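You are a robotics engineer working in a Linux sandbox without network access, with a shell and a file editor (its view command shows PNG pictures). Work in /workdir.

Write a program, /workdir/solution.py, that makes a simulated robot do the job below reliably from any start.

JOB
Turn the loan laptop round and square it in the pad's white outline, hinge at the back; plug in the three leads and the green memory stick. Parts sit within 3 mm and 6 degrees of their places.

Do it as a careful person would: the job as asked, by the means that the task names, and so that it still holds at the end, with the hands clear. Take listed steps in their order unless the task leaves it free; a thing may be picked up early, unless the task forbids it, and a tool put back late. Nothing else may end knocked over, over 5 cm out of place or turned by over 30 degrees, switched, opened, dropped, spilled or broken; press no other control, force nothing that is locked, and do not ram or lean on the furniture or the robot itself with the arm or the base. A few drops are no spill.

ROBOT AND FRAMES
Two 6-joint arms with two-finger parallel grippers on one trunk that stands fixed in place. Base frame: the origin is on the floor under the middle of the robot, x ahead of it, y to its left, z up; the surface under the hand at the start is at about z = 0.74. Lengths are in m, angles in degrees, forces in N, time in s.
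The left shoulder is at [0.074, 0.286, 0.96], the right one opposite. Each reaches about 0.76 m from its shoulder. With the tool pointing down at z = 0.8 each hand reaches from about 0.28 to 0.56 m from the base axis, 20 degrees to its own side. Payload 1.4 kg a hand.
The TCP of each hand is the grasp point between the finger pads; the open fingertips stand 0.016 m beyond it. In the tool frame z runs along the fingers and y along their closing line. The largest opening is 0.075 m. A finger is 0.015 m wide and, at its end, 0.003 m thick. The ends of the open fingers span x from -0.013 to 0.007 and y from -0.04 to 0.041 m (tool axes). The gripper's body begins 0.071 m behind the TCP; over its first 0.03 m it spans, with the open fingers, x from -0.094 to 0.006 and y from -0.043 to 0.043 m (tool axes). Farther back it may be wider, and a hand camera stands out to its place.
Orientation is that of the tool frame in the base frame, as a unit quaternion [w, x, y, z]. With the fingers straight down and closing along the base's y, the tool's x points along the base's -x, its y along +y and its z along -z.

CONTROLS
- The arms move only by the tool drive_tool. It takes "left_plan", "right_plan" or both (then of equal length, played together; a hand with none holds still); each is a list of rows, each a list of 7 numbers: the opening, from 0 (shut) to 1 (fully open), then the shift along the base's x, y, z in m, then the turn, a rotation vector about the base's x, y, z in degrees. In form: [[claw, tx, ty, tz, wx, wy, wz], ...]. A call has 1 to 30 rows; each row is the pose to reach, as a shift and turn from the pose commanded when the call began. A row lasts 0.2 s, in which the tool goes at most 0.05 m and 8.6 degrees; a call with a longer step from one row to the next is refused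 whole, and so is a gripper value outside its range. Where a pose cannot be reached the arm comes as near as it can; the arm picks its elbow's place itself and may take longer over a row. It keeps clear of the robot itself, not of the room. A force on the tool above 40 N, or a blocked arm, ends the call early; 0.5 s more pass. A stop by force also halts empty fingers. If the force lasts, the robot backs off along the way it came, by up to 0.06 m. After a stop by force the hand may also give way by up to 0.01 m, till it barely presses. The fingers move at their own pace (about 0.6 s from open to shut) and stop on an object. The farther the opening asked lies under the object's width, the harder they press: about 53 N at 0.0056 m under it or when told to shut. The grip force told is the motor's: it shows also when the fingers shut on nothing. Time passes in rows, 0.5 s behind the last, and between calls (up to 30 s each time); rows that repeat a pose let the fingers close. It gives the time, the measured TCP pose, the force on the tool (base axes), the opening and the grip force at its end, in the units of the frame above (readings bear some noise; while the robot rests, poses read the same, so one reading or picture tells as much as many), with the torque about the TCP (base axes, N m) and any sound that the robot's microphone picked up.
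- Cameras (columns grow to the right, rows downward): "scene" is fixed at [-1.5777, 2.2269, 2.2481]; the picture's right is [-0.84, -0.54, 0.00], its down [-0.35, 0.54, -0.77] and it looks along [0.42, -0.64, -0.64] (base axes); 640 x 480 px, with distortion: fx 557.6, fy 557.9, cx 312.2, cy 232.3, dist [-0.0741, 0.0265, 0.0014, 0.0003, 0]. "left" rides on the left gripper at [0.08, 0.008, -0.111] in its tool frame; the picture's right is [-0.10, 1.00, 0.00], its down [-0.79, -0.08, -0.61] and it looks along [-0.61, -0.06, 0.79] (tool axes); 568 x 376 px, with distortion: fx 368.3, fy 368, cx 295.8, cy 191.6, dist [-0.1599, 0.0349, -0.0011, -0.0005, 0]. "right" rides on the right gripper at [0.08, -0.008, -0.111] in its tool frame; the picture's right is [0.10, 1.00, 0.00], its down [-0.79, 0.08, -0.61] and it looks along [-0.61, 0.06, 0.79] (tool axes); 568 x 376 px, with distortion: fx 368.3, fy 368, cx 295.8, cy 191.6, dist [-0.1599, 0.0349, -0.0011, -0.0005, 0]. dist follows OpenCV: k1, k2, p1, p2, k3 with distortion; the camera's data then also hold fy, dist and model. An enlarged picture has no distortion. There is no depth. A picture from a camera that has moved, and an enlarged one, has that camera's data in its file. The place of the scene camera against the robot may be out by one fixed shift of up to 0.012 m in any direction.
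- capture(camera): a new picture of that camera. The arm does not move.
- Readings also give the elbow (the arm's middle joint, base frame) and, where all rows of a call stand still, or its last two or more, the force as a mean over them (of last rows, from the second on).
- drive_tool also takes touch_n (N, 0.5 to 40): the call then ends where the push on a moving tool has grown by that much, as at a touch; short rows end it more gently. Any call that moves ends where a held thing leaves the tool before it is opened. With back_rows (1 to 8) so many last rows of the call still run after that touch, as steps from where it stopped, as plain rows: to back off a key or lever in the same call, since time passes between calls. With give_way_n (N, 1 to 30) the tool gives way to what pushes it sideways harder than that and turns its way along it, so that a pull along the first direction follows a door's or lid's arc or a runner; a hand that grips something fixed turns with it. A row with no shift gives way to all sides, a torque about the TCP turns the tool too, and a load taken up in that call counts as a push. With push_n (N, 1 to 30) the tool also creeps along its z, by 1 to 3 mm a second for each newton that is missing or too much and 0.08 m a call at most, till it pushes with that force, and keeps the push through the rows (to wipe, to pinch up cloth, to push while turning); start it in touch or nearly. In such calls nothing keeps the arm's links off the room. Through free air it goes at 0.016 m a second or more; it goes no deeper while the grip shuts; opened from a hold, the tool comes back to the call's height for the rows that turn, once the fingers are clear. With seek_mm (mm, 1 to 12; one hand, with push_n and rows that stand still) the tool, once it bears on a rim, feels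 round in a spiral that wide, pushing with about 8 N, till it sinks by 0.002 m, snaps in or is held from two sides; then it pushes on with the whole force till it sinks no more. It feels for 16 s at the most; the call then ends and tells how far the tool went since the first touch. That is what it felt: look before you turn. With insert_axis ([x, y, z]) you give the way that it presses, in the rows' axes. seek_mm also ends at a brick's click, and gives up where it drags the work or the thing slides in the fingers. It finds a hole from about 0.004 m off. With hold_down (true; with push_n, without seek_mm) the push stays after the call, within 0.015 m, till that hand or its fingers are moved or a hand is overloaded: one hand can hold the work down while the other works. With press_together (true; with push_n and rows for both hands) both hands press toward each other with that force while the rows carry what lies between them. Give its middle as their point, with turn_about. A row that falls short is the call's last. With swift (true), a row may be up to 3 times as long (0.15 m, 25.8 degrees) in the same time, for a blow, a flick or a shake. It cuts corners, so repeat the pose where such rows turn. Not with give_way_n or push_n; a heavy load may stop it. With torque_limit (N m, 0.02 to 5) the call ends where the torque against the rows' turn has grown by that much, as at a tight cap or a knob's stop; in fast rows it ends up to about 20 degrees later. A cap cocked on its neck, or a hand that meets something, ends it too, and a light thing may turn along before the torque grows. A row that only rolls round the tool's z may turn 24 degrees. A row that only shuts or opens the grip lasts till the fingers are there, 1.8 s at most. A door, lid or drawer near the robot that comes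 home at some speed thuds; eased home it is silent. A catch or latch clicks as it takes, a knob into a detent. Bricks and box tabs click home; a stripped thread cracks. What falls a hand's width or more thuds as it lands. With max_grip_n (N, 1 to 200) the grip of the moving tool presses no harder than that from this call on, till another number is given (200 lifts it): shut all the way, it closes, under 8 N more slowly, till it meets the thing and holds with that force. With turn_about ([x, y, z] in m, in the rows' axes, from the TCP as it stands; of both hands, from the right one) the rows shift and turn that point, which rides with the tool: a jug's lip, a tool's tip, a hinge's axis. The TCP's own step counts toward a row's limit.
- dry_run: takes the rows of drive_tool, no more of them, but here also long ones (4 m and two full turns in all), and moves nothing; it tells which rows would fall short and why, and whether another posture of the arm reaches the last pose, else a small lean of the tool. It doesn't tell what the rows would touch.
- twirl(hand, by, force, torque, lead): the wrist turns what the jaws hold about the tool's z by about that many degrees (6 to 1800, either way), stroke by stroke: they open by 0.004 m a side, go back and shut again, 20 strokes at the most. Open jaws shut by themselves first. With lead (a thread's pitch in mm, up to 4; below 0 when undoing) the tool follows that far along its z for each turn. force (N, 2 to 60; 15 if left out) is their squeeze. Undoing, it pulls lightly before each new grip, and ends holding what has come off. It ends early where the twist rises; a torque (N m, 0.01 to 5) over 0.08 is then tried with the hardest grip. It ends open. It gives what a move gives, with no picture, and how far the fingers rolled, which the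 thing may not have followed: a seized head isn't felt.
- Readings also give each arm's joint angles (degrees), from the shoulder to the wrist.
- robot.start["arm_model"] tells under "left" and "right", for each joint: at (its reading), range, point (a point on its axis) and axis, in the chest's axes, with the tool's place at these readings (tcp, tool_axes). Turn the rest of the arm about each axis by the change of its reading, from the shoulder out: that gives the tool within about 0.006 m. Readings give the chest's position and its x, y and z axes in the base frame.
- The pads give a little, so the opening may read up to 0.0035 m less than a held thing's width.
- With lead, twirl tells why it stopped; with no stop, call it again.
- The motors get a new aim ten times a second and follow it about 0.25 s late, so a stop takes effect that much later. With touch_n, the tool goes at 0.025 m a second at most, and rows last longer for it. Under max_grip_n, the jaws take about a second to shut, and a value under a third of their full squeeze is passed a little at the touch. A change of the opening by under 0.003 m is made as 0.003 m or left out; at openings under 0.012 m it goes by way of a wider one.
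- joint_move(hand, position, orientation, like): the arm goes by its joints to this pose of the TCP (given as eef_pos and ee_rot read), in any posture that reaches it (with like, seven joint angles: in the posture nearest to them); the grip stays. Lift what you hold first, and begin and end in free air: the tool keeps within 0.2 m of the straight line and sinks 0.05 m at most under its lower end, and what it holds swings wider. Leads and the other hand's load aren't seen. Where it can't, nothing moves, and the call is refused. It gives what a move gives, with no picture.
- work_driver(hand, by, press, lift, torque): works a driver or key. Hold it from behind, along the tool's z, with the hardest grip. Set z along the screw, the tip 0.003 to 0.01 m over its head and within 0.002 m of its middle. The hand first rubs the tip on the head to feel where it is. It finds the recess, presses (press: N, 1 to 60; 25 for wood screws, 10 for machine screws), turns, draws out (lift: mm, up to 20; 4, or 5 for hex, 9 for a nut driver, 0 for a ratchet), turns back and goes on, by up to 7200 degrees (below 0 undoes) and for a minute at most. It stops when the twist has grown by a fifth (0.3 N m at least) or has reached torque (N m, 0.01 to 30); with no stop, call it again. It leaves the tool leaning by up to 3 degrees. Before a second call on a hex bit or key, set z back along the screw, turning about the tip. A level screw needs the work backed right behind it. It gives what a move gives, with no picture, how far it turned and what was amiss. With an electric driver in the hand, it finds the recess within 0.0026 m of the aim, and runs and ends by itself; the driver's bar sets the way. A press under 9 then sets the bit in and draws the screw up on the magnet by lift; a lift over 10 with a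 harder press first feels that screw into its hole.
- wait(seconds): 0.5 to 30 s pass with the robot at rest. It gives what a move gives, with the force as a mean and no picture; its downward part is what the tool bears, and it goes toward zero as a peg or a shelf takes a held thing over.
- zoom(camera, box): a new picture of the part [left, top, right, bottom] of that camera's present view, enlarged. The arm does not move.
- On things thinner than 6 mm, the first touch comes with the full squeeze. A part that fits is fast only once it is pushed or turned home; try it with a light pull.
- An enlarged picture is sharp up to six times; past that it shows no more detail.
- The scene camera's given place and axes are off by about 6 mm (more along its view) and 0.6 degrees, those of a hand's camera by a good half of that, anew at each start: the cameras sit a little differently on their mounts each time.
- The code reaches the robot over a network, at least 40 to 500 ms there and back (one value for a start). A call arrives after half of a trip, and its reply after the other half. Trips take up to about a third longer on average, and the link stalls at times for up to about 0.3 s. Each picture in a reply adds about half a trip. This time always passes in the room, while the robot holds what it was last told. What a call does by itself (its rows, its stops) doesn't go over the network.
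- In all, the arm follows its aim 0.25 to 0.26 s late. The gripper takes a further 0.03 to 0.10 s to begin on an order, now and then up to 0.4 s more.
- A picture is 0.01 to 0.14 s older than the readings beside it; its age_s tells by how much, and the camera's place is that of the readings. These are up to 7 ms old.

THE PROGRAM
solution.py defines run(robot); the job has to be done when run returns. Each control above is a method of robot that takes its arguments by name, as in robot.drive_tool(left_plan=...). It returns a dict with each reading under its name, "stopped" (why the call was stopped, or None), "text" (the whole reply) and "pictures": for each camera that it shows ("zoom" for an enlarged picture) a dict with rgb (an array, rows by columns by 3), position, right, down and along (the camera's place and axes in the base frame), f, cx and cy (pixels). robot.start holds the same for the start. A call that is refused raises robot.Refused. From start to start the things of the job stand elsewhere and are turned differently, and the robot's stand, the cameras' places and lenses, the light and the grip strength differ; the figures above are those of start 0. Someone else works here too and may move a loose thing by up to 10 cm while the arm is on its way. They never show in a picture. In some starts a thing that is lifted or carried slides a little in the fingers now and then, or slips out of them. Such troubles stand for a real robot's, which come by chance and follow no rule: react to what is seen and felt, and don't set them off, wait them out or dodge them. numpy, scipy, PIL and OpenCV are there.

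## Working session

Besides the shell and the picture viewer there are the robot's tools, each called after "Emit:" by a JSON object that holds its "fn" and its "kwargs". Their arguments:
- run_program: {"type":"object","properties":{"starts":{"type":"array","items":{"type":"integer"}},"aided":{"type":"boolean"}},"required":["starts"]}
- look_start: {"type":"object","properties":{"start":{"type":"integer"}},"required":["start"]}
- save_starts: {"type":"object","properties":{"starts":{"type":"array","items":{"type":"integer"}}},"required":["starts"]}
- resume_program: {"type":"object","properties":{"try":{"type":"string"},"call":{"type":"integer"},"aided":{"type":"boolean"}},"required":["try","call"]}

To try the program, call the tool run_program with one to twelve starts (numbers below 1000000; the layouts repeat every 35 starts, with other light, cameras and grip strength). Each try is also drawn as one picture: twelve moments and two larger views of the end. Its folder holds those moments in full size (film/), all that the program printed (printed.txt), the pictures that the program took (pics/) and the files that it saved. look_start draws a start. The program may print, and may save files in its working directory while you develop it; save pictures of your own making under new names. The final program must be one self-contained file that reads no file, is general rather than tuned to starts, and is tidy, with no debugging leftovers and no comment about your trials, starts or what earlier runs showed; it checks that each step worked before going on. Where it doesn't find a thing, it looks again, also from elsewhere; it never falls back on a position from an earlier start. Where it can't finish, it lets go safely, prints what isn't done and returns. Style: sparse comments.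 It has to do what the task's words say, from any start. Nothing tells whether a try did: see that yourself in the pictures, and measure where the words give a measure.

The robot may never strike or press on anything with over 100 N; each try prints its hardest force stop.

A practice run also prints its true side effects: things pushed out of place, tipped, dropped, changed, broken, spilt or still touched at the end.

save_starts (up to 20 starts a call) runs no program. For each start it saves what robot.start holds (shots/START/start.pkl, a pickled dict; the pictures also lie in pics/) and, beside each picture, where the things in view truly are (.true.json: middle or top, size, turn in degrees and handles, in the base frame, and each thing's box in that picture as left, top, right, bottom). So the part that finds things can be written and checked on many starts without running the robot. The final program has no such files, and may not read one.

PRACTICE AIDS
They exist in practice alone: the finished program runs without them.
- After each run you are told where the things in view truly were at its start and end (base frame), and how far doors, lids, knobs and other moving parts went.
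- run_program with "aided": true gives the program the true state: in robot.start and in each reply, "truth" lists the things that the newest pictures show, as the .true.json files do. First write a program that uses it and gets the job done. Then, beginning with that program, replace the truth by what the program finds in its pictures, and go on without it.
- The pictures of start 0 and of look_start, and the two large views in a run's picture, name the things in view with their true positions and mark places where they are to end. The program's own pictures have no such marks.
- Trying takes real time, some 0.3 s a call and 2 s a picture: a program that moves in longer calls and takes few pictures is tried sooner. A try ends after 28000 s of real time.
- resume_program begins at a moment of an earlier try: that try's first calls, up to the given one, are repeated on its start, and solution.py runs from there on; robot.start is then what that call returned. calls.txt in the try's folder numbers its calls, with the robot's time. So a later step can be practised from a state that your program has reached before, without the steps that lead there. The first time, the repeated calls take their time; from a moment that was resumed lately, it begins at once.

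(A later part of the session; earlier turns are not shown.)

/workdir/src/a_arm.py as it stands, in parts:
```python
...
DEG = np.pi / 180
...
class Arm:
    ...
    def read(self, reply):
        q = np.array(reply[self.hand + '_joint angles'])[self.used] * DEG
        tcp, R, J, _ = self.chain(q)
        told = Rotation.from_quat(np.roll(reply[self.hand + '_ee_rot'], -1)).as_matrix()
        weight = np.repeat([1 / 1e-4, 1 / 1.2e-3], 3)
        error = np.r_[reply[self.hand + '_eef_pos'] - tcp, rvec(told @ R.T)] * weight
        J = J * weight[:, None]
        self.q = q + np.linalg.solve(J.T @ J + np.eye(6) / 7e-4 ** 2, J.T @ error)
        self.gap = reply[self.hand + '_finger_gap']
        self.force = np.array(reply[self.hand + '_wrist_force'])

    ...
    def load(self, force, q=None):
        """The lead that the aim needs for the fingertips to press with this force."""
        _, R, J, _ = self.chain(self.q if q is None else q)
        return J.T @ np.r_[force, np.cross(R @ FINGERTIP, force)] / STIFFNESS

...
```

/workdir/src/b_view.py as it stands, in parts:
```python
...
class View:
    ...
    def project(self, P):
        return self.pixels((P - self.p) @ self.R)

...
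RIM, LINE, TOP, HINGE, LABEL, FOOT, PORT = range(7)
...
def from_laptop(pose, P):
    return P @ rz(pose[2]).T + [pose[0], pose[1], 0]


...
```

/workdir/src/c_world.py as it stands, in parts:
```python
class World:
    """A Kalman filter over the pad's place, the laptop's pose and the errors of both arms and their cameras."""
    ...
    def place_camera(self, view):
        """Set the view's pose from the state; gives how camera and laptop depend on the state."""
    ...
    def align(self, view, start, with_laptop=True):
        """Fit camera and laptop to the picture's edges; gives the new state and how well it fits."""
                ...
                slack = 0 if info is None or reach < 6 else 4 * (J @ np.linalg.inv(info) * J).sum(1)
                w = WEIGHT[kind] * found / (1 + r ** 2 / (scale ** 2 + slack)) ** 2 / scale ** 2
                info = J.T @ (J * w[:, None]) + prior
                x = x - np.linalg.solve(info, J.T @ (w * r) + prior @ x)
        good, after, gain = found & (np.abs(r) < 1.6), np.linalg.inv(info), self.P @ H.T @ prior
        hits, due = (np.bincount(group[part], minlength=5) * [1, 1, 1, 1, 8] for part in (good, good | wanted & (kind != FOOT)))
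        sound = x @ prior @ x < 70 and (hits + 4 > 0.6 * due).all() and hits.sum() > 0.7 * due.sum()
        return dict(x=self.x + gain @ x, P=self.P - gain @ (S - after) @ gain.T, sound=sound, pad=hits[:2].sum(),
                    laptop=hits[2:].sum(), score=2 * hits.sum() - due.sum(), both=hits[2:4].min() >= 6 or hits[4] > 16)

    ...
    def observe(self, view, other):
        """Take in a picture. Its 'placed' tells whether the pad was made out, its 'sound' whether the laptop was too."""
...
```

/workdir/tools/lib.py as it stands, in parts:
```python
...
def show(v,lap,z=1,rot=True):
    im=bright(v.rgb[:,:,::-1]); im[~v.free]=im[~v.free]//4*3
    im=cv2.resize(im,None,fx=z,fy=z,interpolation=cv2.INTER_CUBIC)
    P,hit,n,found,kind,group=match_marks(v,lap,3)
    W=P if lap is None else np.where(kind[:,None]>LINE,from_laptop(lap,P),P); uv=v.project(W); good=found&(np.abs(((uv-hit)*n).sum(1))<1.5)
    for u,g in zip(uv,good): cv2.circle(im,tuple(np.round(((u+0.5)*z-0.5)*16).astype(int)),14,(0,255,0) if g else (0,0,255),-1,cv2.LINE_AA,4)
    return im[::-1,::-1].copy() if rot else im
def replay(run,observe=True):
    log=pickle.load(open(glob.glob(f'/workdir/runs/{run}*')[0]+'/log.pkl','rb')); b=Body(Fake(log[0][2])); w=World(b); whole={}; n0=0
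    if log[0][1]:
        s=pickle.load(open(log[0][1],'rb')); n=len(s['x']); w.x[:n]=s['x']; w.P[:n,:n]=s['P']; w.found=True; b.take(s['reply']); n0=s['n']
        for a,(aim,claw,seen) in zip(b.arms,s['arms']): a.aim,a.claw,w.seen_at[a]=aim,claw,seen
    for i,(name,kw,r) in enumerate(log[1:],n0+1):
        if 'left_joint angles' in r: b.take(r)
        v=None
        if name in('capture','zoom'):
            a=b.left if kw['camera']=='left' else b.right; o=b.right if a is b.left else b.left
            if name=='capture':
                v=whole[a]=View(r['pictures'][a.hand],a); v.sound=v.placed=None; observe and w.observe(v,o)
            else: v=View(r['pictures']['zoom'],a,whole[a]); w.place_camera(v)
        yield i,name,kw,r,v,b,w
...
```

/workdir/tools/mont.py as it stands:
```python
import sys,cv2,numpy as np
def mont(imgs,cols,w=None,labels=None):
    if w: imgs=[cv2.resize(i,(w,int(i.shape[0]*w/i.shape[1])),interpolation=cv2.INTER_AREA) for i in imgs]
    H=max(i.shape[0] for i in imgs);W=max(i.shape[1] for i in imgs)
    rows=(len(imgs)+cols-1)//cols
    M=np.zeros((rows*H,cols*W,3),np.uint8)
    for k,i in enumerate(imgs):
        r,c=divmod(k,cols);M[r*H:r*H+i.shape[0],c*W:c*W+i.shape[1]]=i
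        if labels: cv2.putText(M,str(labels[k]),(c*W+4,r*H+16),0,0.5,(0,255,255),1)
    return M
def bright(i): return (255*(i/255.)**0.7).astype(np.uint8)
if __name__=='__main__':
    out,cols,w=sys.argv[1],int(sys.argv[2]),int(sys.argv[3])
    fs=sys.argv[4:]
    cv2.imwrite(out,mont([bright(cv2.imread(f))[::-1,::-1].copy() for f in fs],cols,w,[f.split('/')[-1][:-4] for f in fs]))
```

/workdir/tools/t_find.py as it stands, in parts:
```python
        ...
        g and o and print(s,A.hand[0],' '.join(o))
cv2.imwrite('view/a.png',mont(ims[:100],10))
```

```bash
cd /workdir && cat > /tmp/a.py <<'E'
from lib import *
ims=[]
al=World.align
def al2(s,view,start,with_laptop=True):
    f=al(s,view,start,with_laptop); print('    ',with_laptop,{k:f[k] for k in ('sound','pad','laptop','score','dbg')}); return f
World.align=al2
for i,name,kw,r,v,b,w in replay(sys.argv[1]):
    if name=='capture':
        res={p.colour[0]:(px-v.project(from_laptop(w.laptop,p.port))).round(2).tolist() for p,px in v.ports.items()}
        print(i,v.sound,v.placed,w.laptop*[1000,1000,1/DEG],(w.x[:3]*1000),res)
        ims.append(show(v,w.laptop))
cv2.imwrite('view/a.png',mont(ims[:9],3))
E
cp /tmp/a.py tools/t_rep.py; sed -i 's/both=hits\[2:4\].min() >= 6 or hits\[4\] > 16)/both=hits[2:4].min() >= 6 or hits[4] > 16, dbg=(round(x @ prior @ x), hits.tolist(), due.tolist()))/' src/c_world.py; ./py tools/t_rep.py 020
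```

```text
     True {'sound': np.True_, 'pad': (79), 'laptop': (42), 'score': (119), 'dbg': (8, [16, 63, 15, 27, 0], [17, 64, 15, 27, 0])}
89 True True [ 0.3  0.6 -0.1] [376.2 141.9 742.6] {}
     True {'sound': np.True_, 'pad': (78), 'laptop': (0), 'score': (77), 'dbg': (3, [23, 55, 0, 0, 0], [23, 56, 0, 0, 0])}
92 True True [ 0.4  0.6 -0.1] [376.6 142.6 742.4] {}
     True {'sound': np.False_, 'pad': (0), 'laptop': (0), 'score': (-3), 'dbg': (0, [0, 0, 0, 0, 0], [0, 3, 0, 0, 0])}
     True {'sound': np.False_, 'pad': (0), 'laptop': (0), 'score': (-3), 'dbg': (0, [0, 0, 0, 0, 0], [0, 3, 0, 0, 0])}
     True {'sound': np.False_, 'pad': (0), 'laptop': (0), 'score': (-3), 'dbg': (0, [0, 0, 0, 0, 0], [0, 3, 0, 0, 0])}
     True {'sound': np.False_, 'pad': (0), 'laptop': (0), 'score': (-3), 'dbg': (0, [0, 0, 0, 0, 0], [0, 3, 0, 0, 0])}
     True {'sound': np.False_, 'pad': (0), 'laptop': (0), 'score': (-3), 'dbg': (0, [0, 0, 0, 0, 0], [0, 3, 0, 0, 0])}
     True {'sound': np.False_, 'pad': (0), 'laptop': (0), 'score': (-3), 'dbg': (0, [0, 0, 0, 0, 0], [0, 3, 0, 0, 0])}
     True {'sound': np.False_, 'pad': (0), 'laptop': (0), 'score': (-3), 'dbg': (0, [0, 0, 0, 0, 0], [0, 3, 0, 0, 0])}
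     False {'sound': np.False_, 'pad': (0), 'laptop': (0), 'score': (-3), 'dbg': (0, [0, 0, 0, 0, 0], [0, 3, 0, 0, 0])}
99 False False [ 0.4  0.6 -0.1] [376.6 142.6 742.4] {}
     True {'sound': np.False_, 'pad': (58), 'laptop': (55), 'score': (100), 'dbg': (2, [0, 58, 0, 23, 32], [10, 61, 0, 23, 32])}
     True {'sound': np.False_, 'pad': (57), 'laptop': (55), 'score': (99), 'dbg': (2, [0, 57, 0, 23, 32], [9, 61, 0, 23, 32])}
     True {'sound': np.False_, 'pad': (45), 'laptop': (8), 'score': (27), 'dbg': (94, [8, 37, 0, 0, 8], [9, 38, 0, 0, 32])}
     True {'sound': np.False_, 'pad': (44), 'laptop': (16), 'score': (34), 'dbg': (61, [0, 44, 0, 0, 16], [9, 45, 0, 0, 32])}
     True {'sound': np.False_, 'pad': (43), 'laptop': (8), 'score': (14), 'dbg': (4, [0, 43, 0, 0, 8], [7, 45, 4, 0, 32])}
     True {'sound': np.False_, 'pad': (58), 'laptop': (55), 'score': (101), 'dbg': (4, [0, 58, 0, 23, 32], [9, 61, 0, 23, 32])}
     True {'sound': np.False_, 'pad': (41), 'laptop': (8), 'score': (23), 'dbg': (79, [8, 33, 0, 0, 8], [9, 34, 0, 0, 32])}
     False {'sound': np.False_, 'pad': (57), 'laptop': (0), 'score': (45), 'dbg': (2, [0, 57, 0, 0, 0], [9, 60, 0, 0, 0])}
102 False False [ 0.4  0.6 -0.1] [376.6 142.6 742.4] {'w': [0.65, 1.91], 'g': [-0.28, 2.1]}
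     True {'sound': np.False_, 'pad': (54), 'laptop': (57), 'score': (99), 'dbg': (4, [0, 54, 0, 25, 32], [11, 55, 0, 25, 32])}
     True {'sound': np.False_, 'pad': (54), 'laptop': (56), 'score': (97), 'dbg': (3, [0, 54, 0, 24, 32], [12, 55, 0, 24, 32])}
     True {'sound': np.False_, 'pad': (39), 'laptop': (13), 'score': (15), 'dbg': (9, [0, 39, 0, 5, 8], [12, 40, 0, 5, 32])}
     True {'sound': np.False_, 'pad': (45), 'laptop': (24), 'score': (47), 'dbg': (71, [0, 45, 0, 0, 24], [12, 47, 0, 0, 32])}
     True {'sound': np.False_, 'pad': (40), 'laptop': (12), 'score': (15), 'dbg': (4, [0, 40, 4, 0, 8], [8, 40, 9, 0, 32])}
     True {'sound': np.False_, 'pad': (54), 'laptop': (56), 'score': (96), 'dbg': (4, [0, 54, 0, 24, 32], [12, 56, 0, 24, 32])}
     True {'sound': np.False_, 'pad': (29), 'laptop': (8), 'score': (0), 'dbg': (6, [0, 29, 0, 0, 8], [12, 30, 0, 0, 32])}
     False {'sound': np.False_, 'pad': (54), 'laptop': (0), 'score': (43), 'dbg': (4, [0, 54, 0, 0, 0], [10, 55, 0, 0, 0])}
112 False False [ 0.4  0.6 -0.1] [376.6 142.6 742.4] {'y': [1.71, 3.5], 'w': [0.23, 3.46]}
     True {'sound': np.False_, 'pad': (48), 'laptop': (50), 'score': (88), 'dbg': (10, [0, 48, 0, 18, 32], [7, 51, 0, 18, 32])}
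     True {'sound': np.False_, 'pad': (47), 'laptop': (50), 'score': (85), 'dbg': (5, [0, 47, 0, 18, 32], [8, 51, 0, 18, 32])}
     True {'sound': np.False_, 'pad': (41), 'laptop': (11), 'score': (15), 'dbg': (14, [0, 41, 0, 3, 8], [12, 42, 0, 3, 32])}
     True {'sound': np.False_, 'pad': (45), 'laptop': (24), 'score': (47), 'dbg': (70, [3, 42, 0, 0, 24], [16, 43, 0, 0, 32])}
     True {'sound': np.False_, 'pad': (32), 'laptop': (12), 'score': (5), 'dbg': (6, [0, 32, 4, 0, 8], [8, 33, 10, 0, 32])}
     True {'sound': np.False_, 'pad': (47), 'laptop': (50), 'score': (85), 'dbg': (7, [0, 47, 0, 18, 32], [8, 51, 0, 18, 32])}
     True {'sound': np.False_, 'pad': (36), 'laptop': (8), 'score': (12), 'dbg': (11, [11, 25, 0, 0, 8], [14, 30, 0, 0, 32])}
     False {'sound': np.False_, 'pad': (48), 'laptop': (0), 'score': (39), 'dbg': (6, [0, 48, 0, 0, 0], [7, 50, 0, 0, 0])}
128 False False [ 0.4  0.6 -0.1] [376.6 142.6 742.4] {'y': [-4.6, 9.05], 'w': [-6.58, 7.85]}
```

View /workdir/view/a.png

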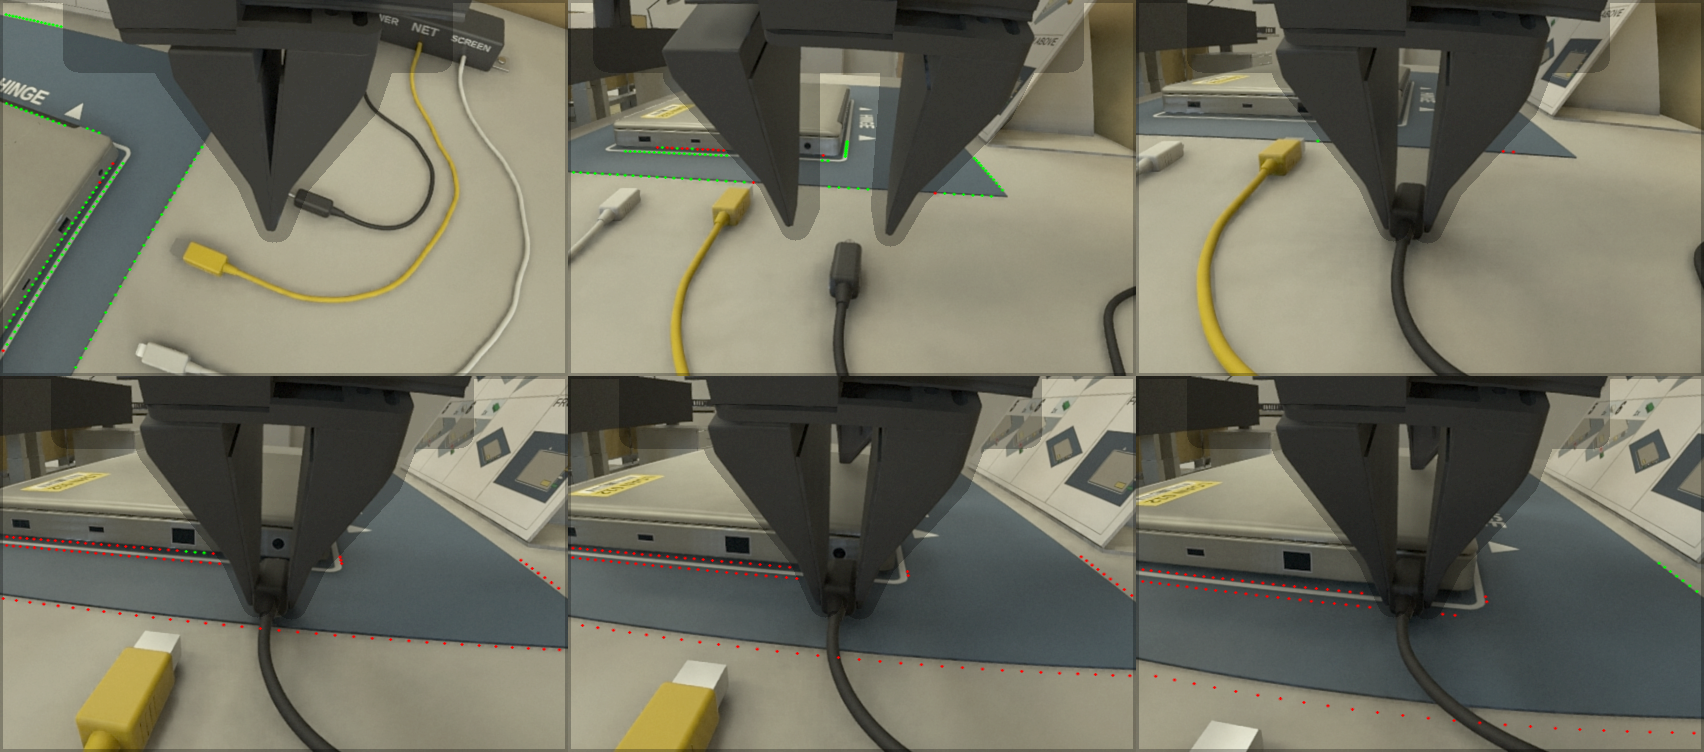

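View /workdir/runs/020_start18/fits0.png

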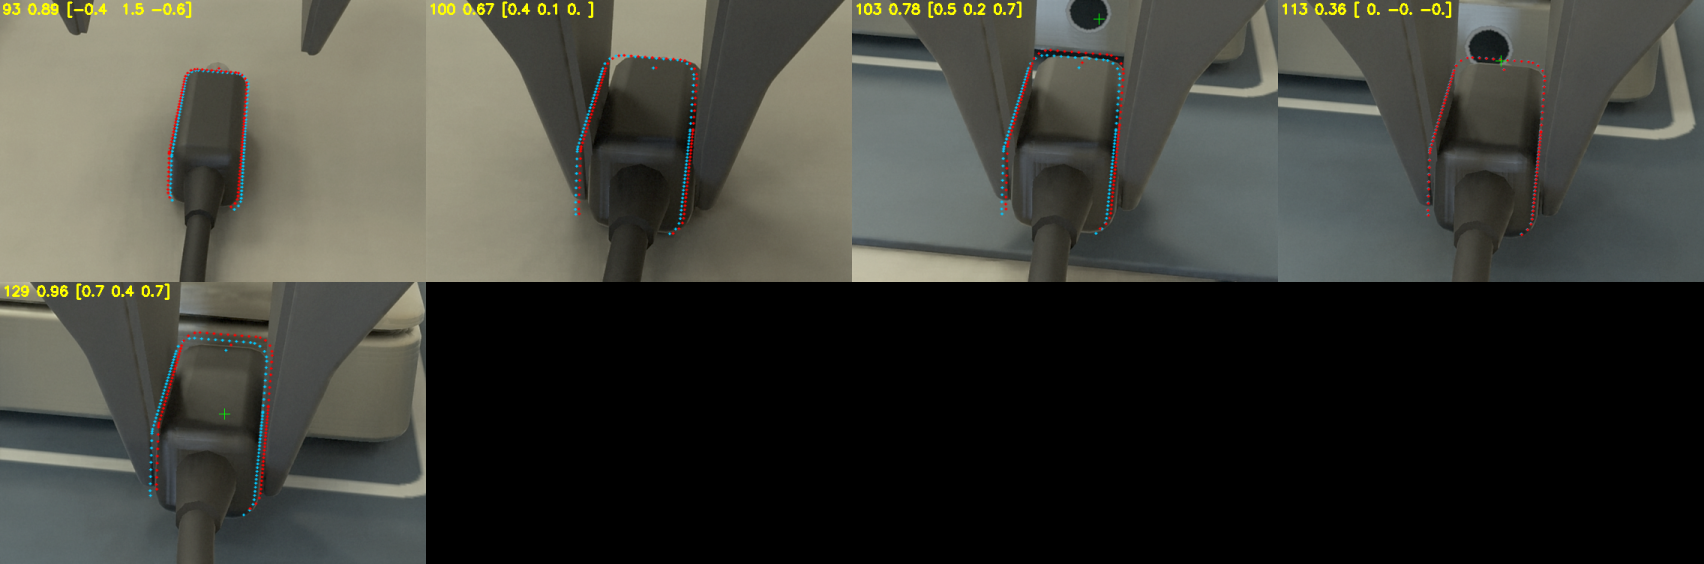

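```bash
cd /workdir && cat > /tmp/a.py <<'E'
from lib import *
ims=[];lab=[]
for run in sorted(glob.glob('runs/01[4-8]*'))+['runs/020_start18']:
    try: log=pickle.load(open(run+'/log.pkl','rb'))
    except Exception as e: continue
    gap={'left':1,'right':1}; k={'left':0,'right':0}
    for i,(n,kw,r) in enumerate(log):
        for h in gap:
            if h+'_finger_gap' in r: gap[h]=r[h+'_finger_gap']
        if n=='capture' and gap[kw['camera']]<0.003 and k[kw['camera']]<(3 if kw['camera']=='right' else 1):
            k[kw['camera']]+=1
            p=r['pictures'][kw['camera']]['rgb']; ims.append(cv2.resize(bright(p[125:185,265:325,::-1]),None,fx=5,fy=5,interpolation=cv2.INTER_CUBIC)); lab.append(run[5:]+kw['camera'][0]+' %.4f'%gap[kw['camera']])
cv2.imwrite('view/a.png',mont(ims,6,None,lab))
for i,name,kw,r,v,b,w in replay('020',False):
    if i==102: break
w.x[:]=w.x; w.observe(v,b.left); f=w.align(v,np.zeros(6)); w.x=f['x']; w.place_camera(v); cv2.imwrite('view/b.png',show(v,w.laptop,3))
E
./py /tmp/a.py
```

```text
(no output)
```

View /workdir/view/a.png

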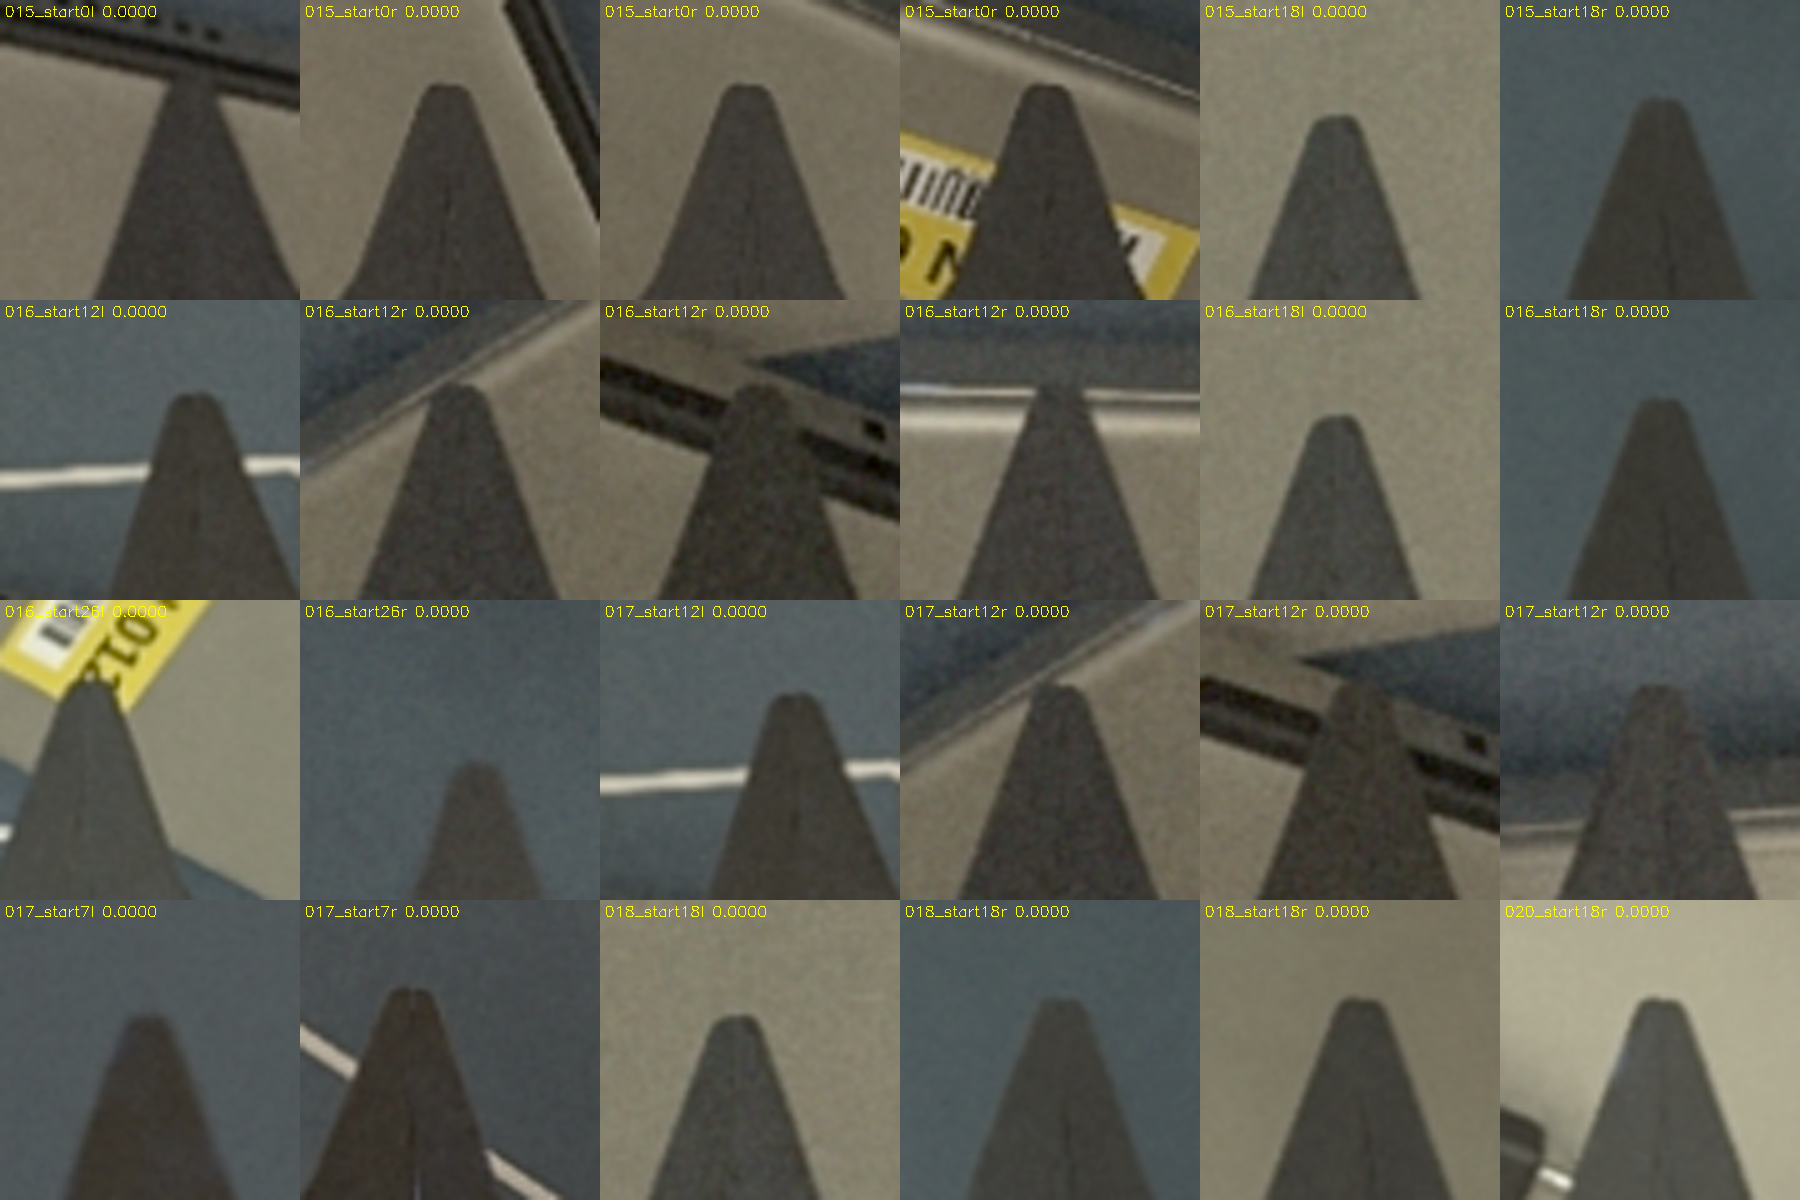

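View /workdir/view/b.png

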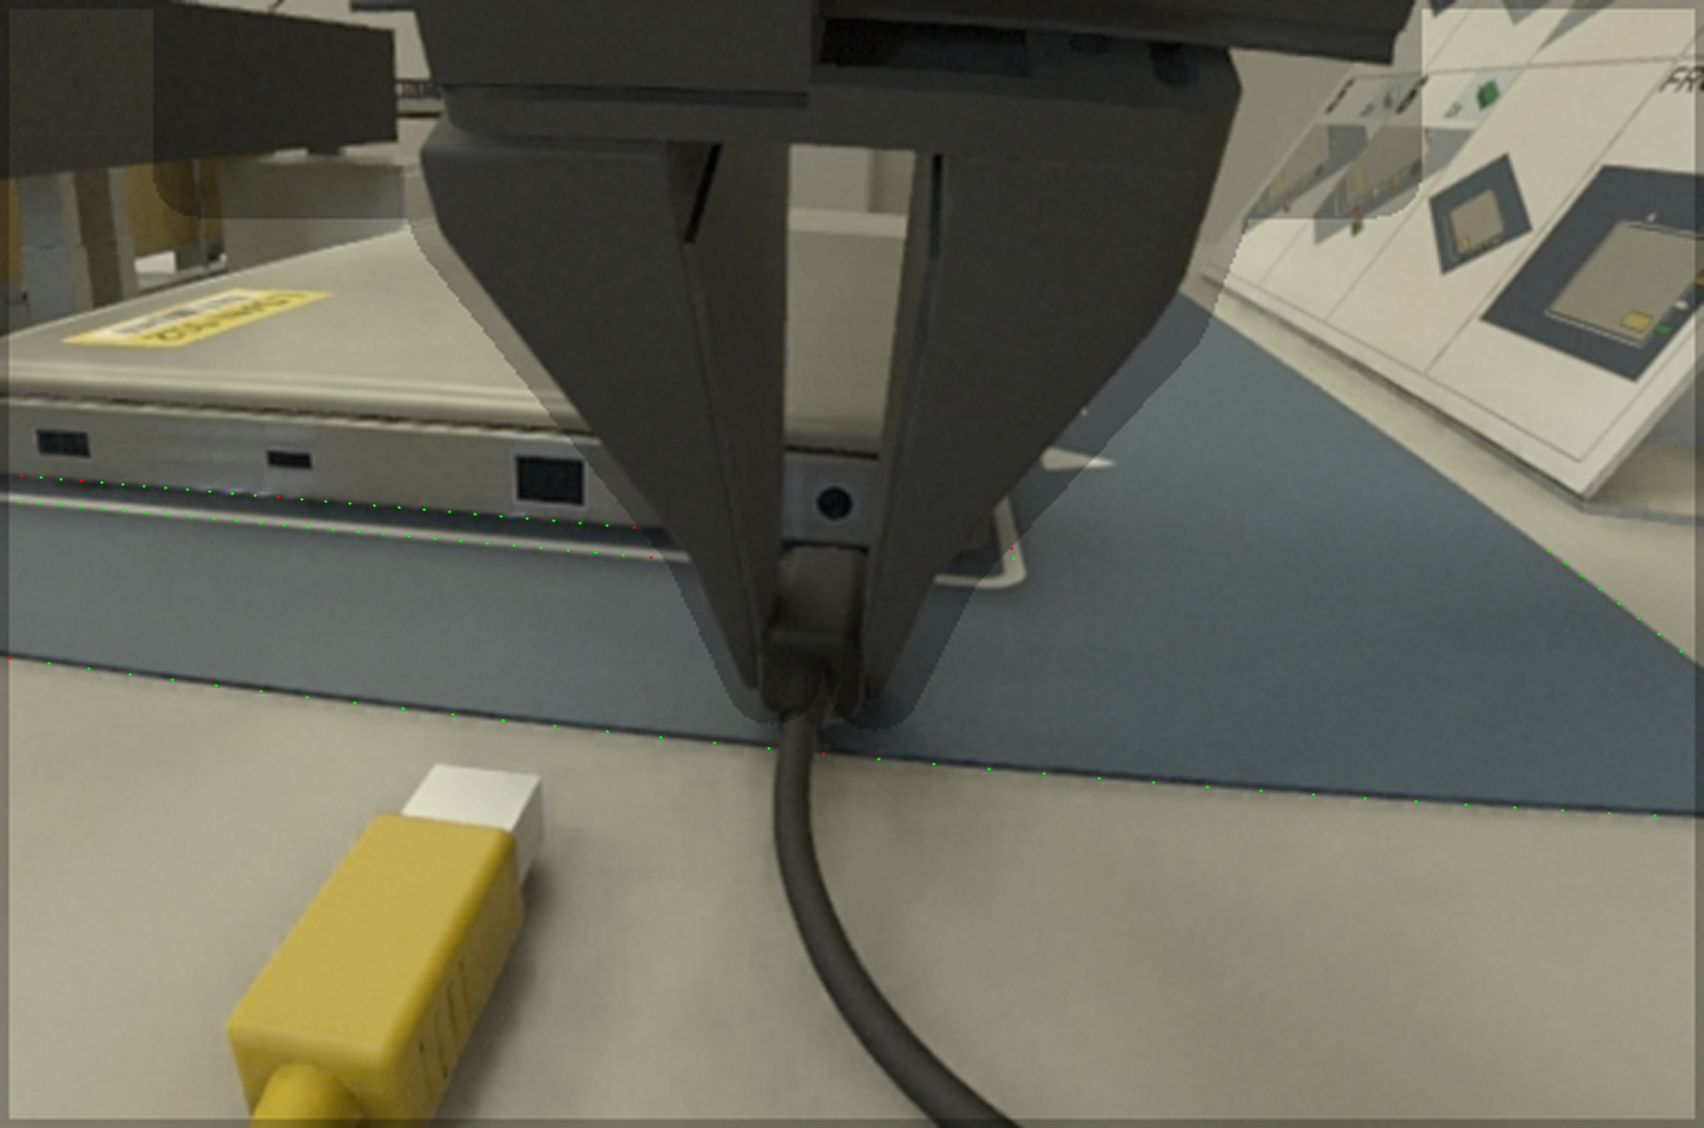

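```bash
cd /workdir && cat > /tmp/a.py <<'E'
from lib import *
import lib
for i,name,kw,r,v,b,w in replay('020'):
    if i==102: break
mm0=match_marks
def mm1(view,pose,reach):
    o=mm0(view,pose,reach); P,hit,n,found,kind,group=o
    r=((view.project(np.where(kind[:,None]>LINE,from_laptop(pose,P),P))-hit)*n).sum(1)
    print(reach,pose*1000,view.p*1000,[(int(k),int(f),round(x,1)) for k,f,x in zip(kind[group==0],found[group==0],r[group==0].tolist())]); return o
lib.match_marks=mm1
f=w.align(v,np.zeros(6)); print(f['dbg'])
print(np.sqrt(np.diag(w.P))[:7]*1000)
H=w.place_camera(v); print(np.sqrt(np.diag(H@w.P@H.T))*1000)
E
./py /tmp/a.py
```

```text
14 [ 0.4  0.6 -1.3] [  89.6 -342.5   75.9] [(0, 1, -2.8), (0, 1, -2.7), (0, 1, -2.6), (0, 1, -2.6), (0, 1, -2.5), (0, 1, -2.5), (0, 1, -2.4), (1, 1, 3.7), (1, 1, 3.6), (1, 0, 3.5)]
14 [ 0.4  0.7 -1.8] [  90.  -343.4   75.4] [(0, 1, -3.1), (0, 1, -3.0), (0, 1, -2.8), (0, 1, -2.8), (0, 1, -2.8), (0, 1, -2.7), (0, 1, -2.6), (1, 1, 2.9), (1, 0, 2.9)]
10 [ 0.4  0.7 -1.9] [  90.  -343.4   75.4] [(0, 1, -3.1), (0, 1, -3.1), (0, 1, -2.9), (0, 1, -2.9), (0, 1, -2.9), (0, 1, -2.7), (0, 1, -2.7), (1, 1, 3.0), (1, 0, 2.9)]
6 [ 0.4  0.7 -1.9] [  90.1 -343.6   75.5] [(0, 1, -2.5), (0, 1, -2.4), (0, 1, -2.3), (0, 1, -2.2), (0, 1, -2.2), (0, 1, -2.2), (0, 1, -2.1), (1, 1, 2.5), (1, 0, 2.4)]
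4 [ 0.5  0.7 -2. ] [  90.4 -344.1   75.8] [(0, 1, -1.2), (0, 1, -1.2), (0, 1, -1.1), (0, 1, -1.1), (0, 1, -1.1), (0, 1, -1.1), (0, 1, -1.1), (0, 1, -1.0), (1, 1, 1.6), (1, 0, 1.5)]
3 [ 0.4  0.7 -3. ] [  90.4 -343.9   75.8] [(0, 1, -1.8), (0, 1, -1.8), (0, 1, -1.6), (0, 1, -1.6), (0, 1, -1.6), (0, 1, -1.6), (0, 1, -1.6), (0, 1, -1.5), (1, 1, 2.1), (1, 0, 2.0)]
(2, [0, 58, 0, 23, 32], [10, 61, 0, 23, 32])
[1.2 2.  1.5 3.9 0.7 0.7 4.9]
[1.5 1.8 1.6 4.9 5.  4.  0.7 0.7 4.9]
```

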